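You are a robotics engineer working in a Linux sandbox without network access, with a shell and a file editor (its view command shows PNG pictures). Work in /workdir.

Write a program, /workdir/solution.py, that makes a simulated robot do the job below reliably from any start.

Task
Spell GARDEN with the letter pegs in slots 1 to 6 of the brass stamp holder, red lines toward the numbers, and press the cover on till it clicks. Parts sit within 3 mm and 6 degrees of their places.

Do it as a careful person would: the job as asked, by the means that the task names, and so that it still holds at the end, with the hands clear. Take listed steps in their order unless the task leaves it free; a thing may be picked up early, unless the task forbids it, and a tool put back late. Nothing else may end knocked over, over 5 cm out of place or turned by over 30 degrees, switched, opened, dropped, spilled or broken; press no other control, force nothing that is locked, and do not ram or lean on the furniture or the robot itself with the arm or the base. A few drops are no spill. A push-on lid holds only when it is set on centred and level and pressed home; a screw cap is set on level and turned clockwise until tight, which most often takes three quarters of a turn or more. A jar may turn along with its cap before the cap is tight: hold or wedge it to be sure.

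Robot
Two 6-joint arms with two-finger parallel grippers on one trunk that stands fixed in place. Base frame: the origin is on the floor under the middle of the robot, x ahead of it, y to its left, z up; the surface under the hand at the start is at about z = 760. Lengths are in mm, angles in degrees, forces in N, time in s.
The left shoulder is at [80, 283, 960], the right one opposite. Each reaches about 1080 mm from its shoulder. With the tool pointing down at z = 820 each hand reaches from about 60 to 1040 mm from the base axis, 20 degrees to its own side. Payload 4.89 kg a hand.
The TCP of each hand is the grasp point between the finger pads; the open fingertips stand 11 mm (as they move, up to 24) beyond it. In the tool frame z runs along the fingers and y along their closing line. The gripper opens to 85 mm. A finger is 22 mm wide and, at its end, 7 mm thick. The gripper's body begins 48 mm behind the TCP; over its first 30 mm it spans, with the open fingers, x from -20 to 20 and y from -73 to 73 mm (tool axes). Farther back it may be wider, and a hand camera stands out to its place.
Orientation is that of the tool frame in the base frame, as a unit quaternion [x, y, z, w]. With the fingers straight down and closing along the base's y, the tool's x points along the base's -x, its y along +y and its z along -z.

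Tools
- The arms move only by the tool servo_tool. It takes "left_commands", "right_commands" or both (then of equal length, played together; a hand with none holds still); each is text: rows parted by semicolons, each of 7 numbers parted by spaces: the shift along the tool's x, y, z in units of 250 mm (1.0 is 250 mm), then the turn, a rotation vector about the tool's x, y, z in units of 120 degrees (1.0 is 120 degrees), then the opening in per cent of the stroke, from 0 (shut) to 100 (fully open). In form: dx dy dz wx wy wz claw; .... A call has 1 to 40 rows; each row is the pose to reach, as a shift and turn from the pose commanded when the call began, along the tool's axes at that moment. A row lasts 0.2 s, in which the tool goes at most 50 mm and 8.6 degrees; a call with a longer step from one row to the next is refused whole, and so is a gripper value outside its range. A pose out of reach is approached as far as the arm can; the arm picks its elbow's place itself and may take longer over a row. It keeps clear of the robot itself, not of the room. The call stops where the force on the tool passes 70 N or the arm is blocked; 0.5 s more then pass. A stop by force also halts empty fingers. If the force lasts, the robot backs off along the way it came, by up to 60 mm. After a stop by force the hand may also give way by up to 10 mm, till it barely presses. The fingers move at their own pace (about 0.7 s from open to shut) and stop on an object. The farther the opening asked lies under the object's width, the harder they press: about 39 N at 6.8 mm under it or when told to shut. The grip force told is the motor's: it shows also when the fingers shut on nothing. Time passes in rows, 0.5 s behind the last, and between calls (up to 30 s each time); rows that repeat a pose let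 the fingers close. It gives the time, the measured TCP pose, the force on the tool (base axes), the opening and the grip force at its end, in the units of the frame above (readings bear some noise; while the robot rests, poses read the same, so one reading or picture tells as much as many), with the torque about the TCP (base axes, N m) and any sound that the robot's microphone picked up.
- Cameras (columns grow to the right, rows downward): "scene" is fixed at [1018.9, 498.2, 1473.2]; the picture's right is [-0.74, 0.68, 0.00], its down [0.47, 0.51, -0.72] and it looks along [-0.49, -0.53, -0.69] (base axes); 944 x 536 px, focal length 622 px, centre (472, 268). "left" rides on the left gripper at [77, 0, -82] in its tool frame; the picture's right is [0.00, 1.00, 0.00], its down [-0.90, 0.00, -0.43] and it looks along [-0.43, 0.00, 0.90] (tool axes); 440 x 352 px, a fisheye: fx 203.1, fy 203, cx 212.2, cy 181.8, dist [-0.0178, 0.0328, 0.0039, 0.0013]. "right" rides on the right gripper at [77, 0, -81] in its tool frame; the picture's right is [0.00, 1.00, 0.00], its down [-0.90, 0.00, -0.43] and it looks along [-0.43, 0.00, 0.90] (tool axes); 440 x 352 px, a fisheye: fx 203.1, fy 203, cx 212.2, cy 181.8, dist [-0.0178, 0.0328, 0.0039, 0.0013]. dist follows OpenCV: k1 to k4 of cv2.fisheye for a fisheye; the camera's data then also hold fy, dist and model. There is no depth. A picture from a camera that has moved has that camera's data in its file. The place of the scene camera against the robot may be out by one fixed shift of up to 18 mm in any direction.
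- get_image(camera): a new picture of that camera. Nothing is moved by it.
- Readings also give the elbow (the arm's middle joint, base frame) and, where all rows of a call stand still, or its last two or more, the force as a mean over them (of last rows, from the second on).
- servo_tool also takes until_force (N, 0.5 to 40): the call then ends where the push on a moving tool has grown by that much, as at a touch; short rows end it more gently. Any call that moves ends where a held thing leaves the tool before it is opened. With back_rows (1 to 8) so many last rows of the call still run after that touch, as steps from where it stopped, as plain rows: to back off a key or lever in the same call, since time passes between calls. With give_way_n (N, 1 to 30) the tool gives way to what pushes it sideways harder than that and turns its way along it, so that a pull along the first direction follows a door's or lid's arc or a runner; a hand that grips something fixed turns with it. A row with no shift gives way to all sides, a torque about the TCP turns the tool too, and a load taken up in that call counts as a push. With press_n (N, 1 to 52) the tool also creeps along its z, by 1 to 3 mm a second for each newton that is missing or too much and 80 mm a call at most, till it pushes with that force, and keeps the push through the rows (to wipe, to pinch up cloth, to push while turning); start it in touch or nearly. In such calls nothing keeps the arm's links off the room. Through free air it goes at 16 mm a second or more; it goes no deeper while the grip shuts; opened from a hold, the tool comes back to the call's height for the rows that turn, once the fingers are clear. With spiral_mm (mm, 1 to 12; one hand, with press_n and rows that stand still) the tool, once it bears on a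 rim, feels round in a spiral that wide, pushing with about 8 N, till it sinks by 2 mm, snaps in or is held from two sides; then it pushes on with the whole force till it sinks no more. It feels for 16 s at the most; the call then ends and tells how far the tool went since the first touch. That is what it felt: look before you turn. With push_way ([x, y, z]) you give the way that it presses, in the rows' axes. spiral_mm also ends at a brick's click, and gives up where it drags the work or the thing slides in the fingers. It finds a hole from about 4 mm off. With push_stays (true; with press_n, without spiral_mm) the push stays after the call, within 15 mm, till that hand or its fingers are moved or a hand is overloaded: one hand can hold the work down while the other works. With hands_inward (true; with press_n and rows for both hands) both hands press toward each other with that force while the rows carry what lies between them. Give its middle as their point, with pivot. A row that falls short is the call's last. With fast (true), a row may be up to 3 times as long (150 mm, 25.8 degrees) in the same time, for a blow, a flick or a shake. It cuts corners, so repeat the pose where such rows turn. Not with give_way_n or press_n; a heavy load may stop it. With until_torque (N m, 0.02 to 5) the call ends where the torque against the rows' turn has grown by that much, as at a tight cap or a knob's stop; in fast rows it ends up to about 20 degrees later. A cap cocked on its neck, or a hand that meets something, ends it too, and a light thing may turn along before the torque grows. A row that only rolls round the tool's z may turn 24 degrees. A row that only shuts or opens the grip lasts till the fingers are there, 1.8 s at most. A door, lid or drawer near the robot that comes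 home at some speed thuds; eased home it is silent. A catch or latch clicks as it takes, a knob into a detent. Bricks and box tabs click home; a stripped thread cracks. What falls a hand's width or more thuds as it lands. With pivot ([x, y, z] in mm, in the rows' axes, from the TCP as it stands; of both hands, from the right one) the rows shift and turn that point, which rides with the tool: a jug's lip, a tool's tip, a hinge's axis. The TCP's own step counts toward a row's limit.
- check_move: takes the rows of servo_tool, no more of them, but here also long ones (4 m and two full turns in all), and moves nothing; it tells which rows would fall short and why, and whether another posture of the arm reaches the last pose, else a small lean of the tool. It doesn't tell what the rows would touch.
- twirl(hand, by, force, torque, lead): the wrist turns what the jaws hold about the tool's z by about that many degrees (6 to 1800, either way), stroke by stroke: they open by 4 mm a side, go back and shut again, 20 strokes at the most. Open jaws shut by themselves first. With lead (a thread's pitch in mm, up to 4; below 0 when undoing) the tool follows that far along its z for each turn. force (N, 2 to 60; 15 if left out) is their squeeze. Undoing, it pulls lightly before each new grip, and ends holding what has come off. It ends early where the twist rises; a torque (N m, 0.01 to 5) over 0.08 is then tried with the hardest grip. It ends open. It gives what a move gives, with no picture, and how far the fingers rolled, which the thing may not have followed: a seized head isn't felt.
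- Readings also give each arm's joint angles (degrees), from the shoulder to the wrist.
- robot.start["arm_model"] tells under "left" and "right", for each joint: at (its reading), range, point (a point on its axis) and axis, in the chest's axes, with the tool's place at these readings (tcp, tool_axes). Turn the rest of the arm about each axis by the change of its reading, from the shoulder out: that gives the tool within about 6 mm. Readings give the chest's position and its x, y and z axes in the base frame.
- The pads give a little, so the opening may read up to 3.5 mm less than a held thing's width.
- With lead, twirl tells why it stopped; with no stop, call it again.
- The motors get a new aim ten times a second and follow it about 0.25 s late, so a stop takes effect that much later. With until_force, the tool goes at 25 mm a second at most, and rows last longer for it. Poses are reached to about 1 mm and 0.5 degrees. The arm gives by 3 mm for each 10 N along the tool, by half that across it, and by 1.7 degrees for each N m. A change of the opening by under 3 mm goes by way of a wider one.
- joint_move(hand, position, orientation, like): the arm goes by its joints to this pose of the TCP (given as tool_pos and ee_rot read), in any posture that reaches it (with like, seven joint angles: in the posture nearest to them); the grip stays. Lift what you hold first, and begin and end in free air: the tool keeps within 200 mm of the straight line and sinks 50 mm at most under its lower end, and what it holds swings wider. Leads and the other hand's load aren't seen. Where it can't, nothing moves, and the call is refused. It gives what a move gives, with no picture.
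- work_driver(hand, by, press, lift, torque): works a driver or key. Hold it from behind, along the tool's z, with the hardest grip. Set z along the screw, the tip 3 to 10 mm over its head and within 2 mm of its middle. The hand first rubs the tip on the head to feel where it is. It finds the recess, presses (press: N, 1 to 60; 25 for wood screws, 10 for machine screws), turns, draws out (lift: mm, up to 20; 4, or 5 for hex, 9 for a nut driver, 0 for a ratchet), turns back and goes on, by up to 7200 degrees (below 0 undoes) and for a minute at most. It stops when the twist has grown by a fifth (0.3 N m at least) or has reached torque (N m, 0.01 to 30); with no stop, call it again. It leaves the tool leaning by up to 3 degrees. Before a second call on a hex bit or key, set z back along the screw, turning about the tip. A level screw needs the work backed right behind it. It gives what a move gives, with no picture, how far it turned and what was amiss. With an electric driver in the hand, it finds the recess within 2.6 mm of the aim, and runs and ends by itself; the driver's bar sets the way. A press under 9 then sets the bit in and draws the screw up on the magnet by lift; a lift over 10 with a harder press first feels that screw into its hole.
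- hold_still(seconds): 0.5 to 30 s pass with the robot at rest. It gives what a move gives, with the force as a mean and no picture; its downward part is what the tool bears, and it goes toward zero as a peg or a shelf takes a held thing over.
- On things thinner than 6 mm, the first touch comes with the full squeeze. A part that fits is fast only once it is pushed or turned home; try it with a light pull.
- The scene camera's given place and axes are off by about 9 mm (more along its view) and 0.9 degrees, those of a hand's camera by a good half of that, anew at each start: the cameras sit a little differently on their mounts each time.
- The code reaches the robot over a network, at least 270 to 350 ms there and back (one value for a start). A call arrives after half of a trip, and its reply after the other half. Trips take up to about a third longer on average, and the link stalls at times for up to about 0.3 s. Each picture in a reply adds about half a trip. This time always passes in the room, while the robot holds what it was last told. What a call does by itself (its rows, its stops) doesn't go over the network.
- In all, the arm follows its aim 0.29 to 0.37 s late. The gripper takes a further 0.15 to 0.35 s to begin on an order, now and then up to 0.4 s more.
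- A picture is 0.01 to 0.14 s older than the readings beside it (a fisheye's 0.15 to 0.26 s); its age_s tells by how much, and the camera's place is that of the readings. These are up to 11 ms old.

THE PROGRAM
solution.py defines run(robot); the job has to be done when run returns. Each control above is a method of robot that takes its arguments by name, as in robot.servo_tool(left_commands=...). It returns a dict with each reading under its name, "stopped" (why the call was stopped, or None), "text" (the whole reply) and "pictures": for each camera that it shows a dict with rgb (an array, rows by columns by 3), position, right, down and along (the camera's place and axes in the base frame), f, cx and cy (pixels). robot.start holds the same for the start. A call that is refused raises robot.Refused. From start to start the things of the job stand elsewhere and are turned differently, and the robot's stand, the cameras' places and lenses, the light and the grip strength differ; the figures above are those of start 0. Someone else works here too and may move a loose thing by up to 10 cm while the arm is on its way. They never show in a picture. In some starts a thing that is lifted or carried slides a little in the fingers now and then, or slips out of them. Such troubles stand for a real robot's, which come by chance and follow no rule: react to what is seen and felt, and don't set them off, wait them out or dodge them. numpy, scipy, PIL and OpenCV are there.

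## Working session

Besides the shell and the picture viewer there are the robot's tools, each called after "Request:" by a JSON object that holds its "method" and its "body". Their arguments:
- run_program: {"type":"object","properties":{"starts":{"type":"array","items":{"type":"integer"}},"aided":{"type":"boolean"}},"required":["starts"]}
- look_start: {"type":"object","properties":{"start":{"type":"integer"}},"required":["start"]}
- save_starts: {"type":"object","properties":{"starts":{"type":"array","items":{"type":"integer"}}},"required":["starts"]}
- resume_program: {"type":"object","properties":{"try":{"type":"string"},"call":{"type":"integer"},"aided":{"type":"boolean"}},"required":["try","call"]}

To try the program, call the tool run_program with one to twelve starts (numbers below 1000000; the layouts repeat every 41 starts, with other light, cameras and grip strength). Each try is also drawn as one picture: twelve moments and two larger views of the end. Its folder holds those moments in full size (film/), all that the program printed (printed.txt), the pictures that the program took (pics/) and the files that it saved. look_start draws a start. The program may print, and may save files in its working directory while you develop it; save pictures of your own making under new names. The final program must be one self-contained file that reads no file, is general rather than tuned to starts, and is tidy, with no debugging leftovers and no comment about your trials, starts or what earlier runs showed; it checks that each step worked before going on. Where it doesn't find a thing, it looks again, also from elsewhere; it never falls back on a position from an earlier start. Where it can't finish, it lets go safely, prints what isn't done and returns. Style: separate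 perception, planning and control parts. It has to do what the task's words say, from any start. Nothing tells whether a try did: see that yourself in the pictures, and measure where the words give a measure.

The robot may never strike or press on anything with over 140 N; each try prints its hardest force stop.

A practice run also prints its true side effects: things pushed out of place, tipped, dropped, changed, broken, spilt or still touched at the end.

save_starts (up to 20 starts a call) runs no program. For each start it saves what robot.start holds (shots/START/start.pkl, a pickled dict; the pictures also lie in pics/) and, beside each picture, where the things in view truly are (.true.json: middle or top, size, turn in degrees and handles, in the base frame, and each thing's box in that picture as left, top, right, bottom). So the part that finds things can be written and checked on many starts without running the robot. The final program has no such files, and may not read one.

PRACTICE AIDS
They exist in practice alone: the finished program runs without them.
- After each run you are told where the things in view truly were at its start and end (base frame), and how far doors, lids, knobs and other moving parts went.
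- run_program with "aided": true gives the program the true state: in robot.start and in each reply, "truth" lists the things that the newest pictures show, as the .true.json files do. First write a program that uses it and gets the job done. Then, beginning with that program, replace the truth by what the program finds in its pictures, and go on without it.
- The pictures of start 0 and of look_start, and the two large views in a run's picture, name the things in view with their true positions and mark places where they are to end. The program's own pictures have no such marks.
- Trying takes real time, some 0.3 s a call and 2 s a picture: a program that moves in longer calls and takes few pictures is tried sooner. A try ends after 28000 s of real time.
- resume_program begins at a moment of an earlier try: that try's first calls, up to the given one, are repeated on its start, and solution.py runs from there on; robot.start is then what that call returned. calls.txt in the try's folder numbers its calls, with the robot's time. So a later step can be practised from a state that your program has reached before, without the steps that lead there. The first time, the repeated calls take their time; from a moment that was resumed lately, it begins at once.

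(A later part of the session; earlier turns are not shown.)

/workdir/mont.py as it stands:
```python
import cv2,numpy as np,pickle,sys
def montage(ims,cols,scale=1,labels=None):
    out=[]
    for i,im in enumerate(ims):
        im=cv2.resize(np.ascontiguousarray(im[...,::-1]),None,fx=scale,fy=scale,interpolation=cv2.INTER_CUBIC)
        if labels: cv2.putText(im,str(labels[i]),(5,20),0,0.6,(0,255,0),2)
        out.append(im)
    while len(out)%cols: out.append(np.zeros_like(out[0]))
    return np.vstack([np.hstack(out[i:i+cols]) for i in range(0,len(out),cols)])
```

```bash
cd /workdir; cat parts/h_job*
```

```text
class Arms:
    """Both arms. One works at a time, while the other waits at its own side."""

    def __init__(self, robot, scene):
        self.scene = scene
        self.by_side = {side: Arm(robot, side) for side in ("left", "right")}
        self.parked = set()

    def __iter__(self):
        return iter(self.by_side.values())

    def __getitem__(self, side):
        return self.by_side[side]

    def nearest(self, point):
        """The arm that holds something, else the one nearer to the point."""
        return min(self, key=lambda arm: (not arm.grip, norm(point - arm.kinematics.base)))

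    def park(self, arm):
        if arm not in self.parked:
            base = arm.kinematics.base
            place = [base[0] + 440, base[1] + 110 * np.sign(base[1]), self.scene.table + 220]
            arm.travel(Pose(place, DOWN), self.scene.table + TRAVEL_HEIGHT)
            self.parked.add(arm)

    def go(self, arm, goal, opening=FULL_OPENING):
        for other in self:
            if other is not arm:
                self.park(other)
        self.parked.discard(arm)
        if not arm.grip:
            arm.opening = opening
        arm.travel(goal, self.scene.table + TRAVEL_HEIGHT)


# ======================================================================================
# Looking about
# ======================================================================================

# A sight is the camera's distance from what it aims at, and the tool's yaw and tilt.
OVERVIEW = (255, 0, 0)
SEARCH_SIGHTS = [OVERVIEW, (205, 0, 0), (220, 0, 20), (220, 0, -20)]
STATIONS = {"left": [(805, 60), (615, 60), (615, 250), (805, 250), (805, 440), (615, 440)],
            "right": [(805, -130), (615, -130), (615, -340), (805, -340)]}
OTHER_STATIONS = {"left": [(700, -20), (560, 150), (850, 150), (700, 350), (560, 540), (780, 560)],
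                  "right": [(560, -40), (850, -40), (700, -240), (560, -460), (800, -460)]}
CALIBRATION_VIEWS = [((215, 0, 0), 0), ((215, 0, 0), 130), ((215, 0, 0), -130), ((160, 0, 25), 0), ((190, 0, -20), 0),
                     ((150, -80, 0), 0), ((150, 80, 0), 0)]  # a sight, and how far left of the holder it aims


def in_working_area(point):
    return 420 < point[0] < 930 and abs(point[1]) < 660


class Lookout:
    """Takes the hands' cameras about and keeps the scene up to date."""

    def __init__(self, arms, scene, planner):
        self.arms, self.scene, self.planner = arms, scene, planner
        self.search_sights = itertools.cycle(SEARCH_SIGHTS)

    def look(self, arm, target, sights):
        """Views of a point from those sights that the arm can take."""
        views = []
        for sight in sights:
            tool = self.planner.viewpoint(arm.side, arm.camera.mount, target, *sight)
            if tool:
                tool = tool.at_height(max(tool.p[2], self.scene.table + TRAVEL_HEIGHT)) if arm.grip else tool
                self.arms.go(arm, tool)
                views.append(arm.photograph())
        return views

    def overviews(self, arm, places, sight=OVERVIEW):
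        """Views from above of one place after the other, each taken when it is asked for."""
        for x, y in places:
            yield from self.look(arm, np.array([x, y, self.scene.table]), [sight])

    def find_holder(self, arm):
        """Search for the holder; where it shows only far off, look again from right above it."""
        scene = self.scene
        x, y = scene.holder.p[:2] if scene.holder else (670, 40)
        around = [(x, y), (x + 20, y + 110), (x + 20, y - 110), (x - 90, y), (x + 110, y)]
        for view in self.overviews(arm, around + STATIONS[arm.side] + OTHER_STATIONS[arm.side]):
            holder = find_holder(view, scene.table, scene.filled)
            if holder and view.grain(holder.p) > 1.3:
                closer = next(self.overviews(arm, [holder.p[:2]]), None)
                holder = closer and find_holder(closer, scene.table, scene.filled)
            if holder:
                scene.holder = holder
                return
        raise Trouble("the holder is not to be seen")

    def follow_holder(self, arm, view, screens=NOTHING):
        """Refit the holder to a view; if it has been moved, find it again and give False."""
        holder = track_holder(view, self.scene.holder, self.scene.filled, screens)
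        if holder:
            self.scene.holder = holder
        else:
            self.find_holder(arm)
        return holder is not None

    def calibrate(self, arm):
        """Measure how the camera sits on the hand, from views all round the empty holder."""
        scene = self.scene
        for attempt in range(4):
            if attempt or not scene.holder:
                self.find_holder(arm)
            views = []
            for (distance, yaw, tilt), aside in CALIBRATION_VIEWS:
                sight = distance + 10 * attempt, yaw + 12 * attempt, tilt
                views += self.look(arm, scene.holder.p + [0, aside, 0], [sight])
            bodies = [spot_holder(view, scene.table)[0] for view in views]
            middle = np.median([body.p for body in bodies], 0)
            pairs = [(view, body) for view, body in zip(views, bodies) if norm(body.p - middle) < 30]
            if len(pairs) >= 6 - attempt // 2:
                holder, share = calibrate(arm.camera, *zip(*pairs), scene.table)
                if share > 0.75 - 0.05 * attempt:
                    scene.holder, scene.table = holder, holder.p[2] - HOLDER_HEIGHT
                    return
                arm.camera.mount = arm.camera.given_mount
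        raise Trouble(f"the {arm.side} camera could not be calibrated")

    def first_survey(self):
        views = []
        for arm in self.arms:
            self.calibrate(arm)
            views += self.overviews(arm, STATIONS[arm.side])
        self.note_all(views)
        self.scene.spare_homes = {peg.letter: peg.pose for peg in self.scene.pegs
                                  if peg.letter and peg.letter not in WORD and peg.upright}

    def survey(self, stations):
        """Look over the whole working area again, each time from another sight."""
        sight = next(self.search_sights)
        self.note_all([view for arm in self.arms for view in self.overviews(arm, stations[arm.side], sight)])

    def note_all(self, views):
        self.scene.cover = find_cover(views, self.scene.table, self.scene.cover) or self.scene.cover
        self.scene.spots = even_spots(views, self.scene.table)
        self.note_pegs(views, in_working_area)

    def note_pegs(self, views, wanted):
        """Enter the pegs that the views show, and drop those that they speak against."""
        found = find_pegs(views, self.scene.table, wanted, self.scene.holder, self.scene.filled)
        standing, kept = {peg.letter for peg in found if peg.upright} - {None}, []
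        for old in self.scene.pegs:
            twin = next((peg for peg in found if norm(peg.middle - old.middle) < 18), None)
            seen = best_views(views, old.middle, 2)
            if twin:
                twin.examined = old.examined and twin.upright and twin.letter == old.letter
                twin.letter = twin.letter or old.letter
            elif not (old.letter in standing or wanted(old.middle) and seen and evidence_for(seen, old.pose) < 0.3):
                kept.append(old)
        self.scene.set_pegs(kept + found)

    def search_around(self, point):
        """Look over the neighbourhood of a point afresh."""
        scene, arm, (x, y) = self.scene, self.arms.nearest(point), point[:2]
        views = list(self.overviews(arm, [(x - 10, y - 60), (x + 110, y), (x - 10, y + 60)]))
        closest_first = sorted(views, key=lambda view: view.grain(scene.holder.p))
        holder = next(filter(None, (find_holder(view, scene.table, scene.filled) for view in closest_first)), None)
        if holder and not is_at(holder, scene.holder, 5, 2):
            self.find_holder(arm)
        scene.cover = scene.cover or find_cover(views, scene.table)
        self.note_pegs(views, lambda place: in_working_area(place) and norm((place - point)[:2]) < 170)

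    def examine(self, peg):
        """Look at a peg closely, from the side of its letter if it lies."""
        face, middle = peg.pose.R[:, 2], peg.middle
        yaw = heading(-face) if abs(face[2]) < 0.9 else 0.0
        arm = self.arms.nearest(middle)
        views = self.look(arm, middle, [(165, yaw - 35, -15), (150, yaw, 25), (165, yaw + 35, -15)])
        if len(views) < 2:
            views += self.look(arm, middle, [(160, -60, 0), (160, 60, 0)])
        self.note_pegs(views, lambda place: norm((place - middle)[:2]) < 75)
        for other in self.scene.pegs:
            other.examined |= norm(other.middle - middle) < 25

    def candidate(self, letter):
        """The peg with this letter, else a fallen one whose letter is hidden; examined if it isn't upright."""
        scene = self.scene
        for stations in (None, OTHER_STATIONS, STATIONS):
            if stations:
                self.survey(stations)
            for _ in range(12):
                peg = scene.peg(letter)
                if peg and (peg.upright or peg.examined):
                    return peg
                doubtful = [other for other in scene.pegs if not other.examined and (stations or not other.letter)]
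                peg = peg or min(doubtful, key=lambda other: other.likeness, default=None)
                if not peg:
                    break
                self.examine(peg)
            hidden = [peg for peg in scene.pegs if not peg.letter and not peg.upright]
            if hidden:
                return max(hidden, key=lambda peg: peg.evidence)
        raise Trouble(f"the peg {letter} is not to be seen")

    def examine_cover(self):
        """Look at the cover closely from several sides, searching for it if it isn't where it was."""
        scene = self.scene
        for attempt, stations in enumerate((None, None, OTHER_STATIONS, STATIONS, None)):
            if stations:
                self.survey(stations)
            if scene.cover:
                place, yaw = scene.cover.p, wrap(2 * scene.cover.yaw + 180) / 2 + 20 * attempt
                sights = [(165, yaw - 50, 0), (185, yaw, -20), (170, yaw, 30), (165, yaw + 50, 0)]
                views = self.look(self.arms.nearest(place), place, sights)
                scene.cover = find_cover(views, scene.table, scene.cover, 0.55 - 0.03 * attempt)
                if scene.cover:
                    return
                self.search_around(place)
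        raise Trouble("the cover is not to be seen")


# ======================================================================================
# The job
# ======================================================================================

SHANK_LENGTH = PEG_LENGTH - HEAD_LENGTH
PIN_HEIGHT = 15.0
PEG_PUSH, COVER_PUSH = 9.0, 3.0  # under more, a cover with only one foot on its pin tilts and wedges


class Job:
    """Sets the six pegs and then the cover, checking each step and taking it up again if it failed."""

    def __init__(self, robot):
        self.scene = Scene()
        self.arms = Arms(robot, self.scene)
        self.planner = Planner(self.scene, {arm.side: arm.kinematics for arm in self.arms})
        self.lookout = Lookout(self.arms, self.scene, self.planner)
        self.covered, self.letter_in_hand = False, None
        self.doubted, self.missed, self.patience = [], [], 20

    def do(self):
        if not self.persist(self.lookout.first_survey, tries=2):
            return
        for _ in range(3):
            for slot in range(len(WORD)):
                if slot not in self.scene.filled:
                    self.persist(self.set_letter, slot)
            if self.persist(self.proofread) and len(self.scene.filled) == len(WORD):
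                self.covered = self.persist(self.set_cover)
                break
        for letter in self.scene.spare_homes:
            self.persist(self.restore, letter)

    def persist(self, step, *arguments, tries=5):
        """Run a step until it works, tidying up after each failure; False if it never does."""
        for _ in range(min(tries, self.patience)):
            try:
                self.tidy_up()
                step(*arguments)
                return True
            except (Trouble, ValueError, IndexError) as trouble:
                print(f"{step.__name__}: {trouble}")
                self.patience -= 1
                if getattr(trouble, "place", None) is not None:
                    self.doubted.append(trouble.place)
        return False

    def tidy_up(self):
        """Put down whatever a hand still holds, and look where things may have changed."""
        for arm in self.arms:
            if arm.grip:
                self.put_down(arm, self.planner.refuges(arm.side, arm.grip, arm.pose))
        while self.doubted:
            self.lookout.search_around(self.doubted.pop())

    def finish(self):
        self.doubted, self.patience = [], 4
        for arm in self.arms:
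            self.persist(self.arms.park, arm, tries=2)
        undone = [f"{letter} is not in slot {slot + 1}" for slot, letter in enumerate(WORD)
                  if slot not in self.scene.filled]
        undone += [] if self.covered else ["the cover is not on"]
        print("Not done: " + "; ".join(undone) if undone else f"{WORD} is set and the cover has clicked on.")

    # ---- Taking and putting down

    def take(self, arm, tool, grip):
        """Go in along the fingers to this pose and close on the thing there."""
        entry = arm.aim
        above = tool @ Pose([0, 0, (tool.inv() @ entry).p[2] + 4])
        arm.feel([(above, 4.0), (tool @ Pose([0, 0, -4]), 4.0), (tool, 2.0)], force=4)
        opening = arm.opening
        if norm(arm.pose.p - tool.p) > 5:
            problem = "a finger met something"
        elif not arm.close_on(grip, tool):
            problem = "the fingers closed on nothing"
        else:
            return
        self.planner.failed.append(tool)
        self.release(arm, opening)
        raise Trouble(problem, tool.p)

    def release(self, arm, opening):
        """Open the fingers and draw them back until they are clear."""
        arm.open(opening)
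        arm.play(line(arm.aim, self.planner.approach(arm.aim, opening), 10.0))

    def put_down(self, arm, places):
        """Lower what the hand holds onto the first of these places that is free; no place is tried twice."""
        grip = arm.grip
        for place in itertools.islice(places, 4):
            tool = place @ grip.tool
            self.arms.go(arm, tool.shifted(SAFE_HEIGHT * UP))
            landed = arm.feel([(tool.shifted((BOARD_HEIGHT + 3) * UP), 5.0), (tool.shifted(-8 * UP), 1.5)], force=3)
            self.scene.spots = [spot for spot in self.scene.spots if norm((spot - place.p)[:2]) > 35]
            if landed and arm.pose.p[2] < tool.p[2] + BOARD_HEIGHT + 6:
                rest = arm.pose @ grip.tool.inv()
                self.release(arm, grip.width + 10)
                if grip.solid is COVER:
                    self.scene.cover = rest
                else:
                    self.scene.pegs.append(Peg(rest, self.letter_in_hand))
                return
        raise Trouble("there is no free place to put something down")

    def above(self, arm, place, height):
        """The tool's pose that holds its load this high above a place in the holder's frame."""
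        return (self.scene.holder @ place).shifted(height * UP) @ arm.grip.tool

    def left_to_go(self, arm, place):
        return arm.pose.p[2] - self.above(arm, place, 0).p[2]

    def measure_load(self, arm):
        """Measure how the load sits in the fingers; gives the view, and the load as it stands in it."""
        view, grip = arm.photograph(), arm.grip
        pose = arm.pose @ grip.tool.inv()
        pose = find_held_cover(view, pose) if grip.solid is COVER else find_held_peg(view, pose, self.letter_in_hand)
        if not pose:
            raise Trouble(f"what the {arm.side} hand holds sits badly in the fingers")
        grip.tool = pose.inv() @ arm.pose
        return view, grip.solid.at(pose).grown(1.0)

    def sight(self, arm):
        """Measure the load and the holder in one picture; False if the holder had been moved."""
        return self.lookout.follow_holder(arm, *self.measure_load(arm))

    def has_turned(self, arm):
        """Measure the load again; True if it has turned in the fingers since it was last measured."""
        before = arm.grip.tool
        self.measure_load(arm)
        return abs(turn_of(arm.grip.tool.R @ before.R.T)[2]) > 1.8

    def fit_in(self, arm, place, depth, push, is_home):
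        """Lower the arm's load to a place in the holder's frame until is_home(); slot or pins guide its last depth.

        A load that doesn't go in is set level, drawn out, and tried anew a little turned. One that holds against
        being drawn out is felt in again instead, for it would lift the holder.
        """
        def lower(force, *legs):
            return arm.feel([(self.above(arm, aim, height), step) for height, step in legs], force)

        for turn in (0.0, 1.3, -1.3, 0.0):
            aim = place @ Pose(R=rot_z(turn))
            self.arms.go(arm, self.above(arm, aim, SAFE_HEIGHT - HOLDER_HEIGHT + depth))
            if not self.sight(arm) or lower(4, (depth + 26, 4.0), (depth + 5, 4.0)) or not self.sight(arm):
                continue
            lower(4, (depth + 3, 1.0))
            lower(push, (depth + 1, 1.5), (depth - 5, 1.5), (-4, 3.0))
            stuck = abs(self.left_to_go(arm, place) - depth) < 6
            if stuck and self.has_turned(arm):
                continue
            for _ in range(3):
                if stuck:
                    arm.search(push, width=4)
                if is_home():
                    return
                self.measure_load(arm)
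                lower(push, (max(self.left_to_go(arm, place), 0) + 1, 1.0))
                stuck = arm.feel([(arm.aim.shifted((depth + 3) * UP), 1.5)], push)
                if not stuck:
                    break
        raise Trouble("the way into the holder is not free", self.scene.holder.p)

    # ---- The pegs

    def fetch(self, letter, grips, goal):
        """Get a peg into a hand that can bring it to goal(), regripping as needed; None if it is there already."""
        for _ in range(10):
            peg = self.lookout.candidate(letter)
            if peg.letter == letter and is_at(peg.pose, goal()):
                return None
            pickup = peg.upright and self.planner.delivery(peg.pose, grips, goal(), self.scene.solids(peg))
            if pickup:
                return self.pick_peg(peg, pickup)
            plan = self.planner.regrip(peg, grips, goal())
            if not plan:
                raise Trouble("a peg lies where no hand can take it", peg.middle)
            self.put_down(self.pick_peg(peg, plan[0]), plan[1])
        raise Trouble(f"the peg {letter} does not come to stand")

    def set_letter(self, slot):
        scene = self.scene
        arm = self.fetch(WORD[slot], setting_grips(slot, scene.filled), lambda: scene.seat(slot))
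        if arm:
            self.insert(arm, slot)
        else:
            scene.pegs.remove(scene.peg(WORD[slot]))
        scene.filled = tuple(sorted(scene.filled + (slot,)))

    def restore(self, letter):
        """Stand a spare peg back in its place if something that fell has upset it."""
        home, peg = self.scene.spare_homes[letter], self.scene.peg(letter)
        upset = not peg or not is_at(peg.pose, home, 35, 20)
        if upset and any(norm((place - home.p)[:2]) < 170 for arm in self.arms for place in arm.losses):
            arm = self.fetch(letter, PLAIN_GRIPS, lambda: home)
            if arm:
                self.put_down(arm, [home.at_height(self.scene.table + PEG_LENGTH)])

    def pick_peg(self, peg, pickup):
        """Take a last look at a peg and grip it; gives the arm that holds it.

        Where that look misses the peg but a search then finds it in the same place, the search is believed.
        """
        arm, scene = self.arms[pickup.side], self.scene
        self.arms.go(arm, self.planner.approach(peg.pose @ pickup.grip.tool, pickup.opening), pickup.opening)
        seen = confirm_peg(arm.photograph(), peg, scene.table, scene.solids(peg))
        if not seen and all(norm(peg.middle - place) > 5 for place in self.missed):
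            self.missed.append(peg.middle)
            raise Trouble("the peg is not where it was", peg.middle)
        seen = seen or peg
        scene.pegs[scene.pegs.index(peg)] = seen
        if seen.letter != peg.letter or seen.pose.apart(peg.pose)[1] > 25:
            raise Trouble("the peg is not as it was read")
        self.take(arm, seen.pose @ pickup.grip.tool, pickup.grip)
        scene.pegs.remove(seen)
        self.letter_in_hand = seen.letter
        return arm

    def insert(self, arm, slot):
        place = seat(slot).shifted([0.6 * free_side(slot, self.scene.filled), 0, 0])
        self.fit_in(arm, place, SHANK_LENGTH, PEG_PUSH, lambda: self.left_to_go(arm, place) < SHANK_LENGTH - 6)
        self.release(arm, arm.grip.width + 8)
        self.check_seated(arm, slot)

    def check_seated(self, arm, slot):
        scene, view = self.scene, arm.photograph()
        scene.holder = track_holder(view, scene.holder, scene.filled + (slot,)) or scene.holder
        peg = refine_peg([view], scene.seat(slot))
        if peg.letter != WORD[slot] or not is_at(peg.pose, scene.seat(slot)):
            raise Trouble("the peg is not down in its slot", scene.holder.p)

    def proofread(self):
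        """Read the word in the holder; a slot that doesn't show its letter counts as empty again."""
        scene = self.scene
        arm = self.arms.nearest(scene.cover.p if scene.cover else scene.holder.p)
        yaw = wrap(2 * scene.holder.yaw + 180) / 2
        views = self.lookout.look(arm, scene.holder.p, [(160, yaw, 15)])
        if not views or not self.lookout.follow_holder(arm, views[0]):
            raise Trouble("the holder is not where it was")
        likeness = letters_seated(views, scene.holder, scene.filled)
        scene.filled = tuple(slot for slot in scene.filled if not 0 < likeness[slot] < 0.7)

    # ---- The cover

    def set_cover(self):
        for _ in range(5):
            self.lookout.examine_cover()
            plan = self.planner.cover_delivery(self.scene.cover)
            if plan:
                self.press_on(self.pick_cover(plan[0]), plan[1])
                return
            plan = self.planner.cover_relay()
            if not plan:
                raise Trouble("the cover lies where no hand can take it")
            self.put_down(self.pick_cover(plan[0]), plan[1])
        raise Trouble("the cover does not come to stand")

    def pick_cover(self, pickup):
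        arm, scene = self.arms[pickup.side], self.scene
        opening = pickup.opening + 4
        self.arms.go(arm, self.planner.approach(scene.cover @ pickup.grip.tool, opening), opening)
        cover, plate, knob = fit_cover([arm.photograph()], scene.cover, [1, 1, 0.5, 0, 0.5, 1], (3, 2, 2))
        if max(plate, knob) < 0.4:
            raise Trouble("the cover is not as it was seen")
        self.take(arm, cover @ pickup.grip.tool, pickup.grip)
        scene.cover = None
        return arm

    def press_on(self, arm, place):
        arm.clicked = False
        self.fit_in(arm, place, PIN_HEIGHT, COVER_PUSH, lambda: self.press_home(arm, place))
        self.release(arm, arm.grip.width + 16)

    def press_home(self, arm, place):
        """Press the cover until it has clicked; False if a foot stands on top of its pin or no click comes."""
        for force in (12, 25):
            if not arm.clicked:
                self.measure_load(arm)
                cover = self.scene.holder.inv() @ arm.pose @ arm.grip.tool.inv()
                if (cover(FEET) - place(FEET))[:, 2].max() > PIN_HEIGHT - 4:
                    return False
            arm.feel([(self.above(arm, place, -force / 3 - 5), 1.5)], force)
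            if arm.clicked:
                return True
        return False


def run(robot):
    job = Job(robot)
    try:
        job.do()
    finally:
        job.finish()
```

```bash
cd /workdir; cat parts/e_pegs*; cat tmp/pl.py tmp/q3.py tmp/q4.py
```

```text
# ======================================================================================
# Perception: the pegs
# ======================================================================================

@dataclass(eq=False)
class Peg:
    """A peg as last seen; letter is None while its face is unread."""
    pose: Pose
    letter: str | None
    likeness: float = 0.0
    evidence: float = 0.0
    examined: bool = False

    @property
    def middle(self):
        return self.pose(PEG_MIDDLE)

    @property
    def solid(self):
        return PEG.at(self.pose)

    @property
    def upright(self):
        return self.pose.R[2, 2] > 0.985


FACE_STEP = 0.75
FACE_X, FACE_Y = FACE_STEP * np.arange(-11, 12), FACE_STEP * np.arange(-15, 16)
FACE_POINTS = grid(FACE_X, FACE_Y, [0])


@lru_cache(maxsize=None)
def print_on(letter):
    """How much the print darkens a peg's face, on a grid four times as fine as FACE_POINTS."""
    if letter is None:
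        return np.mean([print_on(each) for each in GLYPHS], 0)
    x, y = np.meshgrid(np.linspace(FACE_X[0], FACE_X[-1], 4 * len(FACE_X) - 3),
                       np.linspace(FACE_Y[0], FACE_Y[-1], 4 * len(FACE_Y) - 3), indexing="ij")
    points, away = np.dstack([x, y - GLYPH_MIDDLE]), np.inf
    for stroke in GLYPHS[letter]:
        for a, b in itertools.pairwise(np.array(stroke, float)):
            share = np.clip((points - a) @ (b - a) / norm(b - a) ** 2, 0, 1)
            away = np.minimum(away, norm(points - a - share[..., None] * (b - a)))
    ink = ramp(np.maximum(away - GLYPH_STROKE / 2, np.abs(points[..., 1]) - GLYPH_HEIGHT / 2), 0.1, -0.1)
    line = ramp(np.maximum(np.abs(x) - 7.1, np.abs(y - RED_LINE[1]) - 0.8), 0.1, -0.1)
    return np.float32(ink + 0.75 * line)


def expected_face(letter, blur_x, blur_y):
    fine = cv2.GaussianBlur(print_on(letter), (0, 0), sigmaX=4 * blur_y / FACE_STEP, sigmaY=4 * blur_x / FACE_STEP)
    return -fine[::4, ::4].ravel()


def standard(values):
    return unit(values - values.mean(-1, keepdims=True))


class FaceMatch:
    """Compares the face of a peg in one view with the print of a letter, shading aside."""

    def __init__(self, view, pose, screens=NOTHING):
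        self.view = view
        seen = view.shows(pose(FACE_POINTS), screens)
        facing = unit(view.eye.p - pose.p) @ pose.R[:, 2]
        self.usable = facing > 0.3 and seen.mean() > 0.8
        if self.usable:
            self.seen = seen
            pixels_per_mm = norm(view.project(pose(np.eye(3)[:2])) - view.project(pose.p))
            self.blur, self.sharpness = 0.9 / pixels_per_mm, np.sqrt(pixels_per_mm.prod())
            x, y, _ = FACE_POINTS[seen].T
            self.shading = np.linalg.qr(np.c_[np.ones(len(x)), x, y, x * y])[0]

    def detail(self, values):
        return unit(values - self.shading @ (values @ self.shading))

    def observed(self, pose):
        """The print on the face: its brightness as a share of what it would be without the strokes."""
        face = sample(self.view.rgb, self.view.project(pose(FACE_POINTS)))[:, 1].reshape(len(FACE_X), -1) + 5
        blank = cv2.morphologyEx(face, cv2.MORPH_CLOSE, cv2.getStructuringElement(cv2.MORPH_ELLIPSE, (9, 15)))
        return self.detail((face / blank).ravel()[self.seen])

    def likeness(self, pose):
        """The best correlation with each letter, within a small shift."""
        seen = np.array([self.observed(pose @ Pose(shift)) for shift in 0.3 * grid(range(-3, 4), range(-3, 4), [0])])
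        return np.array([(seen @ self.expected(letter)).max() for letter in GLYPHS])

    def expected(self, letter):
        return self.detail(expected_face(letter, *self.blur)[self.seen])

    def term(self, letter):
        expected = self.expected(letter)
        return lambda pose: 25 * self.sharpness * (self.observed(pose) - expected)


def face_matches(views, pose, screens=NOTHING):
    return [match for match in (FaceMatch(view, pose, screens) for view in views) if match.usable]


def read_letter(views, pose, screens=NOTHING):
    """The letter on a peg's face and its likeness, or None where the views leave it in doubt."""
    matches = face_matches(views, pose, screens)
    if not matches:
        return None, 0.0
    likeness = np.average([match.likeness(pose) for match in matches], 0, [match.sharpness ** 4 for match in matches])
    second, best = np.sort(likeness)[-2:]
    sure = best > 0.85 and 1 - second > 1.25 * (1 - best) and max(match.sharpness for match in matches) > 0.55
    return list(GLYPHS)[likeness.argmax()] if sure else None, best


PEG_EDGES = [edge for edge in box_edges(PEG[:1]) + box_edges(PEG[1:]) if np.abs(edge[0][:2]).max() > 12
             or min(edge[0][2], edge[1][2]) < -HEAD_LENGTH]
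PEG_OUTLINE = Outline(PEG_EDGES, 4.0, lambda inner, outer: norm(inner - outer) / 1.5, solid=PEG)


def fit_peg(views, pose, letter, spread, reaches=(3, 2, 2), screens=NOTHING):
    def measure(at, reach):
        faces = [match.term(letter) for match in face_matches(views, at, screens)]
        return faces + [PEG_OUTLINE.marks(view, at, reach, screens) for view in views]
    return fit(pose, spread, reaches, measure)


EDGE_PROBES = np.array([[a + share * (b - a) for share in (0.2, 0.5, 0.8)] for a, b, _, _ in PEG_EDGES])
WOOD_PROBES = np.vstack([grid((-w, w), (-7, 7), z) for w, z in ((10.5, (-4, -14)), (9, (-23, -31)))]
                        + [grid((-5.5, 5.5), (-w, w), z) for w, z in ((13, (-4, -14)), (11, (-23, -31)))])
FOOT_PROBES = grid((-6, 0, 6), (-8, 0, 8), [-PEG_LENGTH])
RIM_PROBES = np.vstack([grid((-9, 9), (-7, 0, 7), [1 - PEG_LENGTH]), grid((-5, 0, 5), (-11, 11), [1 - PEG_LENGTH])])
LINE_PROBES = RED_LINE + grid((-4, 0, 4), [0], [0])
PRINT_CHOICE = np.flatnonzero((np.abs(FACE_POINTS[:, :2] / FACE_STEP % 3) < 0.5).all(1))
PRINT_LOOK = standard(expected_face(None, 1.3, 1.3)[PRINT_CHOICE])


def peg_evidence(view, R, p):
    """How well a view bears out each of many peg poses: above zero for, below zero against."""
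    R, p = np.float32(R), np.float32(p)
    eye = np.einsum("ni,nij->nj", np.float32(view.eye.p) - p, R)
    solid = PEG.grown(-0.4)

    def probe(points):
        pixels = view.project(np.float32(points) @ R.transpose(0, 2, 1) + p[:, None])
        cues = sample(view.cues, pixels)
        return pixels, cues, (cues[..., 3] > 0.9) & ~solid.hide(eye[:, None], points)

    def mean(values, seen):
        return (values * seen).sum(1) / (seen.sum(1) + 1e-3)

    pixels, _, seen = probe(EDGE_PROBES.reshape(-1, 3))
    pixels, seen = pixels.reshape(len(p), -1, 3, 2), seen.reshape(len(p), -1, 3)
    along = pixels[:, :, 2] - pixels[:, :, 0]
    slopes = (sample(view.slopes, pixels) * seen[..., None]).sum(2) / (seen.sum(2)[..., None] + 1e-3)
    steep = norm(slopes[..., 0::2] * unit(along)[..., 1:] - slopes[..., 1::2] * unit(along)[..., :1])
    edges = mean(steep / (steep + 0.05) - 0.4, seen.sum(2) * norm(along))
    _, cues, seen = probe(WOOD_PROBES)
    wood = mean(cues[..., 0] - 1, seen)
    _, cues, seen = probe(RIM_PROBES)
    rim = mean(cues[..., 1] - 0.1, seen) * (R[:, 2, 2] < 0.9)
    facing = unit(eye - PEG_MIDDLE)[:, 2]
    _, cues, seen = probe(FOOT_PROBES)
    foot = mean(cues[..., 1] - 0.6, seen) * ramp(-facing, 0.1, 0.45)
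    _, cues, seen = probe(FACE_POINTS[PRINT_CHOICE])
    face = (standard(cues[..., 2]) @ PRINT_LOOK - 0.5) * ramp(seen.mean(1), 0.7, 0.9)
    _, cues, seen = probe(LINE_PROBES)
    face = (face + 0.3 * mean(cues[..., 1] - 0.2, seen)) * ramp(facing, 0.15, 0.5)
    return 3 * edges + 2 * wood + 0.5 * rim + 1.5 * foot + 2 * face


def evidence_for(views, pose):
    return np.mean([max(peg_evidence(view, pose.R[None], pose.p[None])[0], -0.5) for view in views])


def patches(view, mask, table, least_area, most_area):
    """The patches of a mask that cover so many square mm of a peg, each as (grain, view, middle pixel)."""
    _, _, stats, middles = cv2.connectedComponentsWithStats(np.uint8(mask & (view.open_field > 0.9)))
    spots = []
    for area, pixel in zip(stats[1:, cv2.CC_STAT_AREA], middles[1:]):
        grain = view.grain(view.meet(pixel, table + 25))
        if area >= 4 and least_area < area * grain ** 2 < most_area and grain < 1.8:
            spots.append((grain, view, pixel))
    return spots


def red_spots(view, table):
    """What may be the red line or the red foot of a peg."""
    return patches(view, (view.cues[..., 1] > 0.35) & (view.rgb[..., 0] - view.rgb[..., 2] > 20), table, 6, 700)


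def ink_spots(view, table):
    """What may be the letter on a peg: it still shows where glare has bleached the red line."""
    blank = cv2.morphologyEx(view.rgb, cv2.MORPH_CLOSE, cv2.getStructuringElement(cv2.MORPH_ELLIPSE, (9, 9)))
    wooden = (tint(blank, WARMTH) > 0.06) | (blank[..., 0] > 245)
    return patches(view, wooden & (view.rgb[..., 0] < 0.8 * blank[..., 0]), table, 45, 230)


def turns(leans, rolls, yaws):
    return Rotation.from_euler("ZYZ", grid(yaws, leans, rolls), degrees=True).as_matrix()


STANDING = turns([0], [0], range(0, 360, 12))
FALLEN = np.concatenate([turns([25, 55, 87], range(0, 360, 90), range(0, 360, 15)),
                         turns([180], [0], range(0, 180, 15))])


def guesses(view, pixel, levels, attitudes):
    """Poses of a peg resting on one of these levels that put its letter or one of its red parts at this pixel."""
    eye, ray = view.eye.p, view.ray(pixel)
    lowest = (attitudes[:, 2] @ PEG.corners.reshape(-1, 3).T).min(1)
    rim = RED_FOOT + UP + attitudes[:, 2] * [9, 11, 0]
    facing, standing = -attitudes[..., 2] @ ray, attitudes[:, 2, 2] > 0.95
    R, p = [], []
    for anchor, shown in ((RED_LINE, facing > 0.1), ([0, GLYPH_MIDDLE, 0], standing), (RED_FOOT, facing < -0.1),
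                          (rim, (np.abs(facing) < 0.6) & ~standing)):
        arm = np.einsum("nij,nj->ni", attitudes, np.broadcast_to(anchor, rim.shape))
        for level in levels:
            R.append(attitudes[shown])
            p.append((eye + ray * ((level - lowest + arm[:, 2] - eye[2]) / ray[2])[:, None] - arm)[shown])
    return np.concatenate(R), np.concatenate(p)


def search_peg(views, R, p, spread):
    """The pose best borne out near the guesses, by trying ever smaller random changes."""
    random, score = np.random.default_rng(0), np.zeros(0)
    kept_R, kept_p = R[:0], p[:0]
    for keep, scale in ((12, 1.0), (8, 0.7), (4, 0.5), (2, 0.3), (1, 0.0)):
        score = np.r_[score, np.mean([np.maximum(peg_evidence(view, R, p), -0.5) for view in views], 0)]
        best = np.argsort(-score)[:keep]
        kept_R, kept_p, score = np.r_[kept_R, R][best], np.r_[kept_p, p][best], score[best]
        if score[0] < -0.25:
            break
        parent = np.arange(200) % len(best)
        step = random.normal(size=(200, 6)) * spread * scale
        R = Rotation.from_rotvec(step[:, 3:], degrees=True).as_matrix() @ kept_R[parent]
        p = kept_p[parent] + (kept_R[parent] - R) @ PEG_MIDDLE + step[:, :3]
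    return Pose(kept_p[0], kept_R[0]), score[0]


def refine_peg(views, pose, screens=NOTHING, height_doubt=2.0):
    """Fit a peg closely and read it."""
    if pose.R[2, 2] > 0.985:
        pose, spread = Pose(pose.p, rot_z(pose.yaw)), [3, 3, height_doubt, 0, 0, 6]
    else:
        spread = [3, 3, 3, 5, 5, 5]
    pose = fit_peg(views, pose, None, spread, screens=screens)
    options = [Pose(pose.p, pose.R @ rot_z(turn)) for turn in (0, 180)]
    pose = max(options, key=lambda option: read_letter(views, option, screens)[1])
    pose = fit_peg(views, pose, read_letter(views, pose, screens)[0], spread, (2, 2), screens)
    return Peg(pose, *read_letter(views, pose, screens), evidence_for(views, pose))


def find_pegs(views, table, wanted, holder, filled):
    """The loose pegs in these views, among the places that wanted(point) accepts."""
    red, ink = (sorted((spot for view in views for spot in find(view, table)), key=lambda spot: spot[0])
                for find in (red_spots, ink_spots))
    seated = sum((RED_STRIPE.at(holder @ seat(slot)) for slot in filled), NOTHING)
    pegs = []
    for spots, attitudes, spread in ((red + ink, STANDING, np.array([1.5, 1.5, 0.7, 0, 0, 5])),
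                                     (red, FALLEN, np.array([2, 2, 1, 4, 4, 7]))):
        for _, view, pixel in spots:
            point, sight = view.meet(pixel, table + 25), (view.eye.p, view.meet(pixel, table)[None])
            if not wanted(point) or sum((peg.solid for peg in pegs), seated).grown(3.0).hide(*sight)[0]:
                continue
            levels = [0, BOARD_HEIGHT] + [HOLDER_HEIGHT, PEG_LENGTH] * HOLDER.at(holder).grown(20).hide(*sight).sum()
            chosen = best_views(views, point, 3) or [view]
            pose, score = search_peg(chosen, *guesses(view, pixel, table + np.array(levels), attitudes), spread)
            if score > 0.3:
                peg = refine_peg(chosen, pose)
                believed = peg.likeness > 0.85 or attitudes is FALLEN and peg.evidence > 0.6
                believed &= peg.upright or not HOLDER.at(holder).grown(5.0).hold(peg.middle)
                taken = [other.middle for other in pegs] + [(holder @ seat(slot))(PEG_MIDDLE) for slot in filled]
                if believed and all(norm(peg.middle - middle) > 18 for middle in taken):
                    pegs.append(peg)
    return pegs


def confirm_peg(view, peg, table, screens=NOTHING):
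    """The peg fitted anew to one close view, or None if it is no longer there."""
    if peg.upright:
        standing = [peg.pose.at_height(level + PEG_LENGTH) for level in (table, table + BOARD_HEIGHT)]
        seen = max((refine_peg([view], pose, screens, 0.0) for pose in standing),
                   key=lambda option: option.likeness - norm(option.middle - peg.middle) / 300)
        seen = seen if seen.letter else refine_peg([view], peg.pose, screens)
        return seen if seen.letter and norm(seen.middle - peg.middle) < 10 else None
    pose = fit_peg([view], peg.pose, peg.letter, [1, 1, 1, 2, 2, 2], screens=screens)
    evidence = evidence_for([view], pose)
    return Peg(pose, peg.letter, peg.likeness, evidence, peg.examined) if evidence > 0.15 else None


def find_held_peg(view, expected, letter):
    """The pose of a held peg, which may have slid down between the pads; None if it doesn't show its letter."""
    for match in face_matches([view], expected):
        misfit = match.term(letter)
        pose = min((expected @ Pose([0, 0, -slide]) for slide in range(-5, 11)), key=lambda at: norm(misfit(at)))
        pose = fit(pose, [0.15, 0.7, 2, 0, 0, 1], range(3), lambda *_: [misfit])
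        if face_likeness([view], pose, letter) > 0.6:
            return pose
    return None


def face_likeness(views, pose, letter):
    """How like this letter the face is in the view that shows it best; zero if none shows it."""
    return max((match.likeness(pose)[list(GLYPHS).index(letter)] for match in face_matches(views, pose)), default=0.0)


def letters_seated(views, holder, filled):
    return {slot: face_likeness(views, holder @ seat(slot), WORD[slot]) for slot in filled}


def right_along_its_length(view, holder, filled, screens=NOTHING):
    """The long edges would also suit a holder that has slid along them; the cross edges and the letters would not."""
    edges = holder_outline(filled, only_across=True).marks(view, holder, 2.0, screens).hits(holder)
    reads = [(match.likeness(holder @ seat(slot)), list(GLYPHS).index(WORD[slot])) for slot in filled
             for match in face_matches([view], holder @ seat(slot), screens)]
    letters = [likeness[due] >= max(0.6, likeness.max()) for likeness, due in reads]
    return (len(edges) < 5 or edges.mean() > 0.55) and (len(letters) < 2 or np.mean(letters) >= 0.5)


def track_holder(view, holder, filled, screens=NOTHING):
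    """The holder's pose fitted anew to one view, or None if it has left its place."""
    outline = holder_outline(filled)

    def fitted(start, reaches):
        return fit_outline(outline, [view], start, [1.5, 1.5, 0, 0, 0, 0.3], reaches, screens)

    def support(pose):
        hits = outline.marks(view, pose, 2.0, screens).hits(pose)
        return np.sum(hits) - 2 * np.sum(~hits)

    pose = max((fitted(holder, reaches) for reaches in ((2, 2, 2), (5, 3, 2, 2))), key=support)
    by_whole_slots = max(support(fitted(pose @ Pose([SLOT_PITCH * count, 0, 0]), (2, 2))) for count in (-2, -1, 1, 2))
    suits = agreement(outline, [view], pose, screens) > 0.65 and support(pose) > by_whole_slots - 8
    return pose if suits and right_along_its_length(view, pose, filled, screens) else None


def find_holder(view, table, filled):
    """The holder's pose, if this view shows it."""
    body, score = spot_holder(view, table, filled)
    outline, rated = holder_outline(filled), []
    body = fit_outline(HOLDER_BODY, [view], body, [6, 6, 2 if filled else 8, 0, 0, 3], (10, 6, 3, 2))
    for pose in both_ways(body):
        pose = fit_outline(outline, [view], pose, [1, 1, 1, 0, 0, 1], (2, 2))
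        share, letters = agreement(outline, [view], pose), letters_seated([view], pose, filled)
        rated.append((share + sum(letters.values()) / len(WORD), share, pose))
    _, share, pose = max(rated, key=lambda entry: entry[0])
    found = score > 0.25 and share > 0.6 and right_along_its_length(view, pose, filled)
    return pose.at_height(table + HOLDER_HEIGHT) if found else None
"""views from the saved pictures of a run without log"""
from dev import *
def pictures(run,side):
    out={}
    for f in sorted(glob.glob(f'/workdir/runs/{run}/pics/*_{side}.png')):
        d=json.load(open(f[:-3]+'json')); d['rgb']=cv2.imread(f)[...,::-1].copy(); out[int(f.split('/')[-1].split('_')[0])]=d
    return out
def eye(d): return Pose(d['position'],Rotation.from_matrix(np.array([d['right'],d['down'],d['along']]).T).as_matrix())
def views(run,side):
    P=pictures(run,side); mount=Pose([77,0,-82],Rotation.from_matrix(np.array([[0,1,0],[-.904,0,-.4275],[-.4275,0,.904]]).T).as_matrix())
    cam=Camera(P[0],eye(P[0])@mount.inv())
    return cam,lambda n,w=85:View(P[n]['rgb'],cam,eye(P[n])@mount.inv(),w),list(P)
import sys,glob,cv2,json
sys.path.insert(0,'/workdir')
from mont import montage
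run=sys.argv[1]; lo,hi=int(sys.argv[2]),int(sys.argv[3])
num=lambda f:int(f.split('/')[-1].split('_')[0])
fs=sorted((f for f in glob.glob(f'runs/{run}/pics/*.png') if lo<=num(f)<=hi),key=num)[:12]
ims=[cv2.imread(f)[...,::-1].copy() for f in fs]
cv2.imwrite('tmp/a.png',montage(ims,4,labels=[f.split('/')[-1][:-4] for f in fs]))
print([(num(f),[round(x) for x in json.load(open(f[:-3]+'json'))['position']]) for f in fs])
from pl import *
cam,V,ns=views('049_start1038','left')
vs=[V(n) for n in (6,9,11,14,16,19,23)]
bodies=[spot_holder(v,760)[0] for v in vs]; print([b.p for b in bodies])
holder,share=calibrate(cam,vs,bodies,760); print(holder.p,holder.yaw,share)
ims=[]
for n in (78,81,88,95,102):
    v=V(n,26)
    for turn in (0,180):
        exp=v.tool@Pose([0,0,0],DOWN@rot_z(turn+0)).shifted([0,0,0])
        exp=Pose(v.tool.p+[0,0,-13],rot_z(holder.yaw))
    peg=find_held_peg(v,exp,'G'); scr=PEG.at(peg).grown(1.0)
    outline=holder_outline(())
    fitted=lambda start,reaches:fit_outline(outline,[v],start,[1.5,1.5,0,0,0,.3],reaches,scr)
    def misses(pose):
        h=outline.marks(v,pose,2.0,scr).hits(pose); return (np.sum(~h)+8)/(len(h)+8)
    pose=min((fitted(holder,r) for r in ((2,2,2),(5,3,2,2))),key=misses)
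    ws=[misses(fitted(pose@Pose([22*c,0,0]),(2,2))) for c in (-2,-1,1,2)]
    e=holder_outline((),True).marks(v,pose,2.0,scr).hits(pose)
    print(n,pose.p,'agree %.2f'%agreement(outline,[v],pose,scr),'miss %.2f'%misses(pose),np.array(ws),'across',len(e),e.mean(),track_holder(v,holder,(),scr) is not None)
    m=outline.marks(v,pose,2.0,scr); im,org=crop(v,pose(seat(1).p*[1,1,0]),90,4); uv=v.project(pose(m.points)); h=m.hits(pose)
    dots(im,uv[h],4,org,(0,255,0),2); dots(im,uv[~h],4,org,(255,0,0),2); ims.append(im)
show(ims[:2],2)
for n in (81,88,95,102):
    v=V(n,26); peg=find_held_peg(v,Pose(v.tool.p+[0,0,-13],rot_z(holder.yaw)),'G'); scr=PEG.at(peg).grown(1.0)
    def hm(p):
        h=outline.marks(v,p,2.0,scr).hits(p); return int(h.sum()),int((~h).sum())
    pose=fitted(holder,(2,2,2)); print(n,hm(pose),[hm(fitted(pose@Pose([22*c,0,0]),(2,2))) for c in (-2,-1,1,2)])
```

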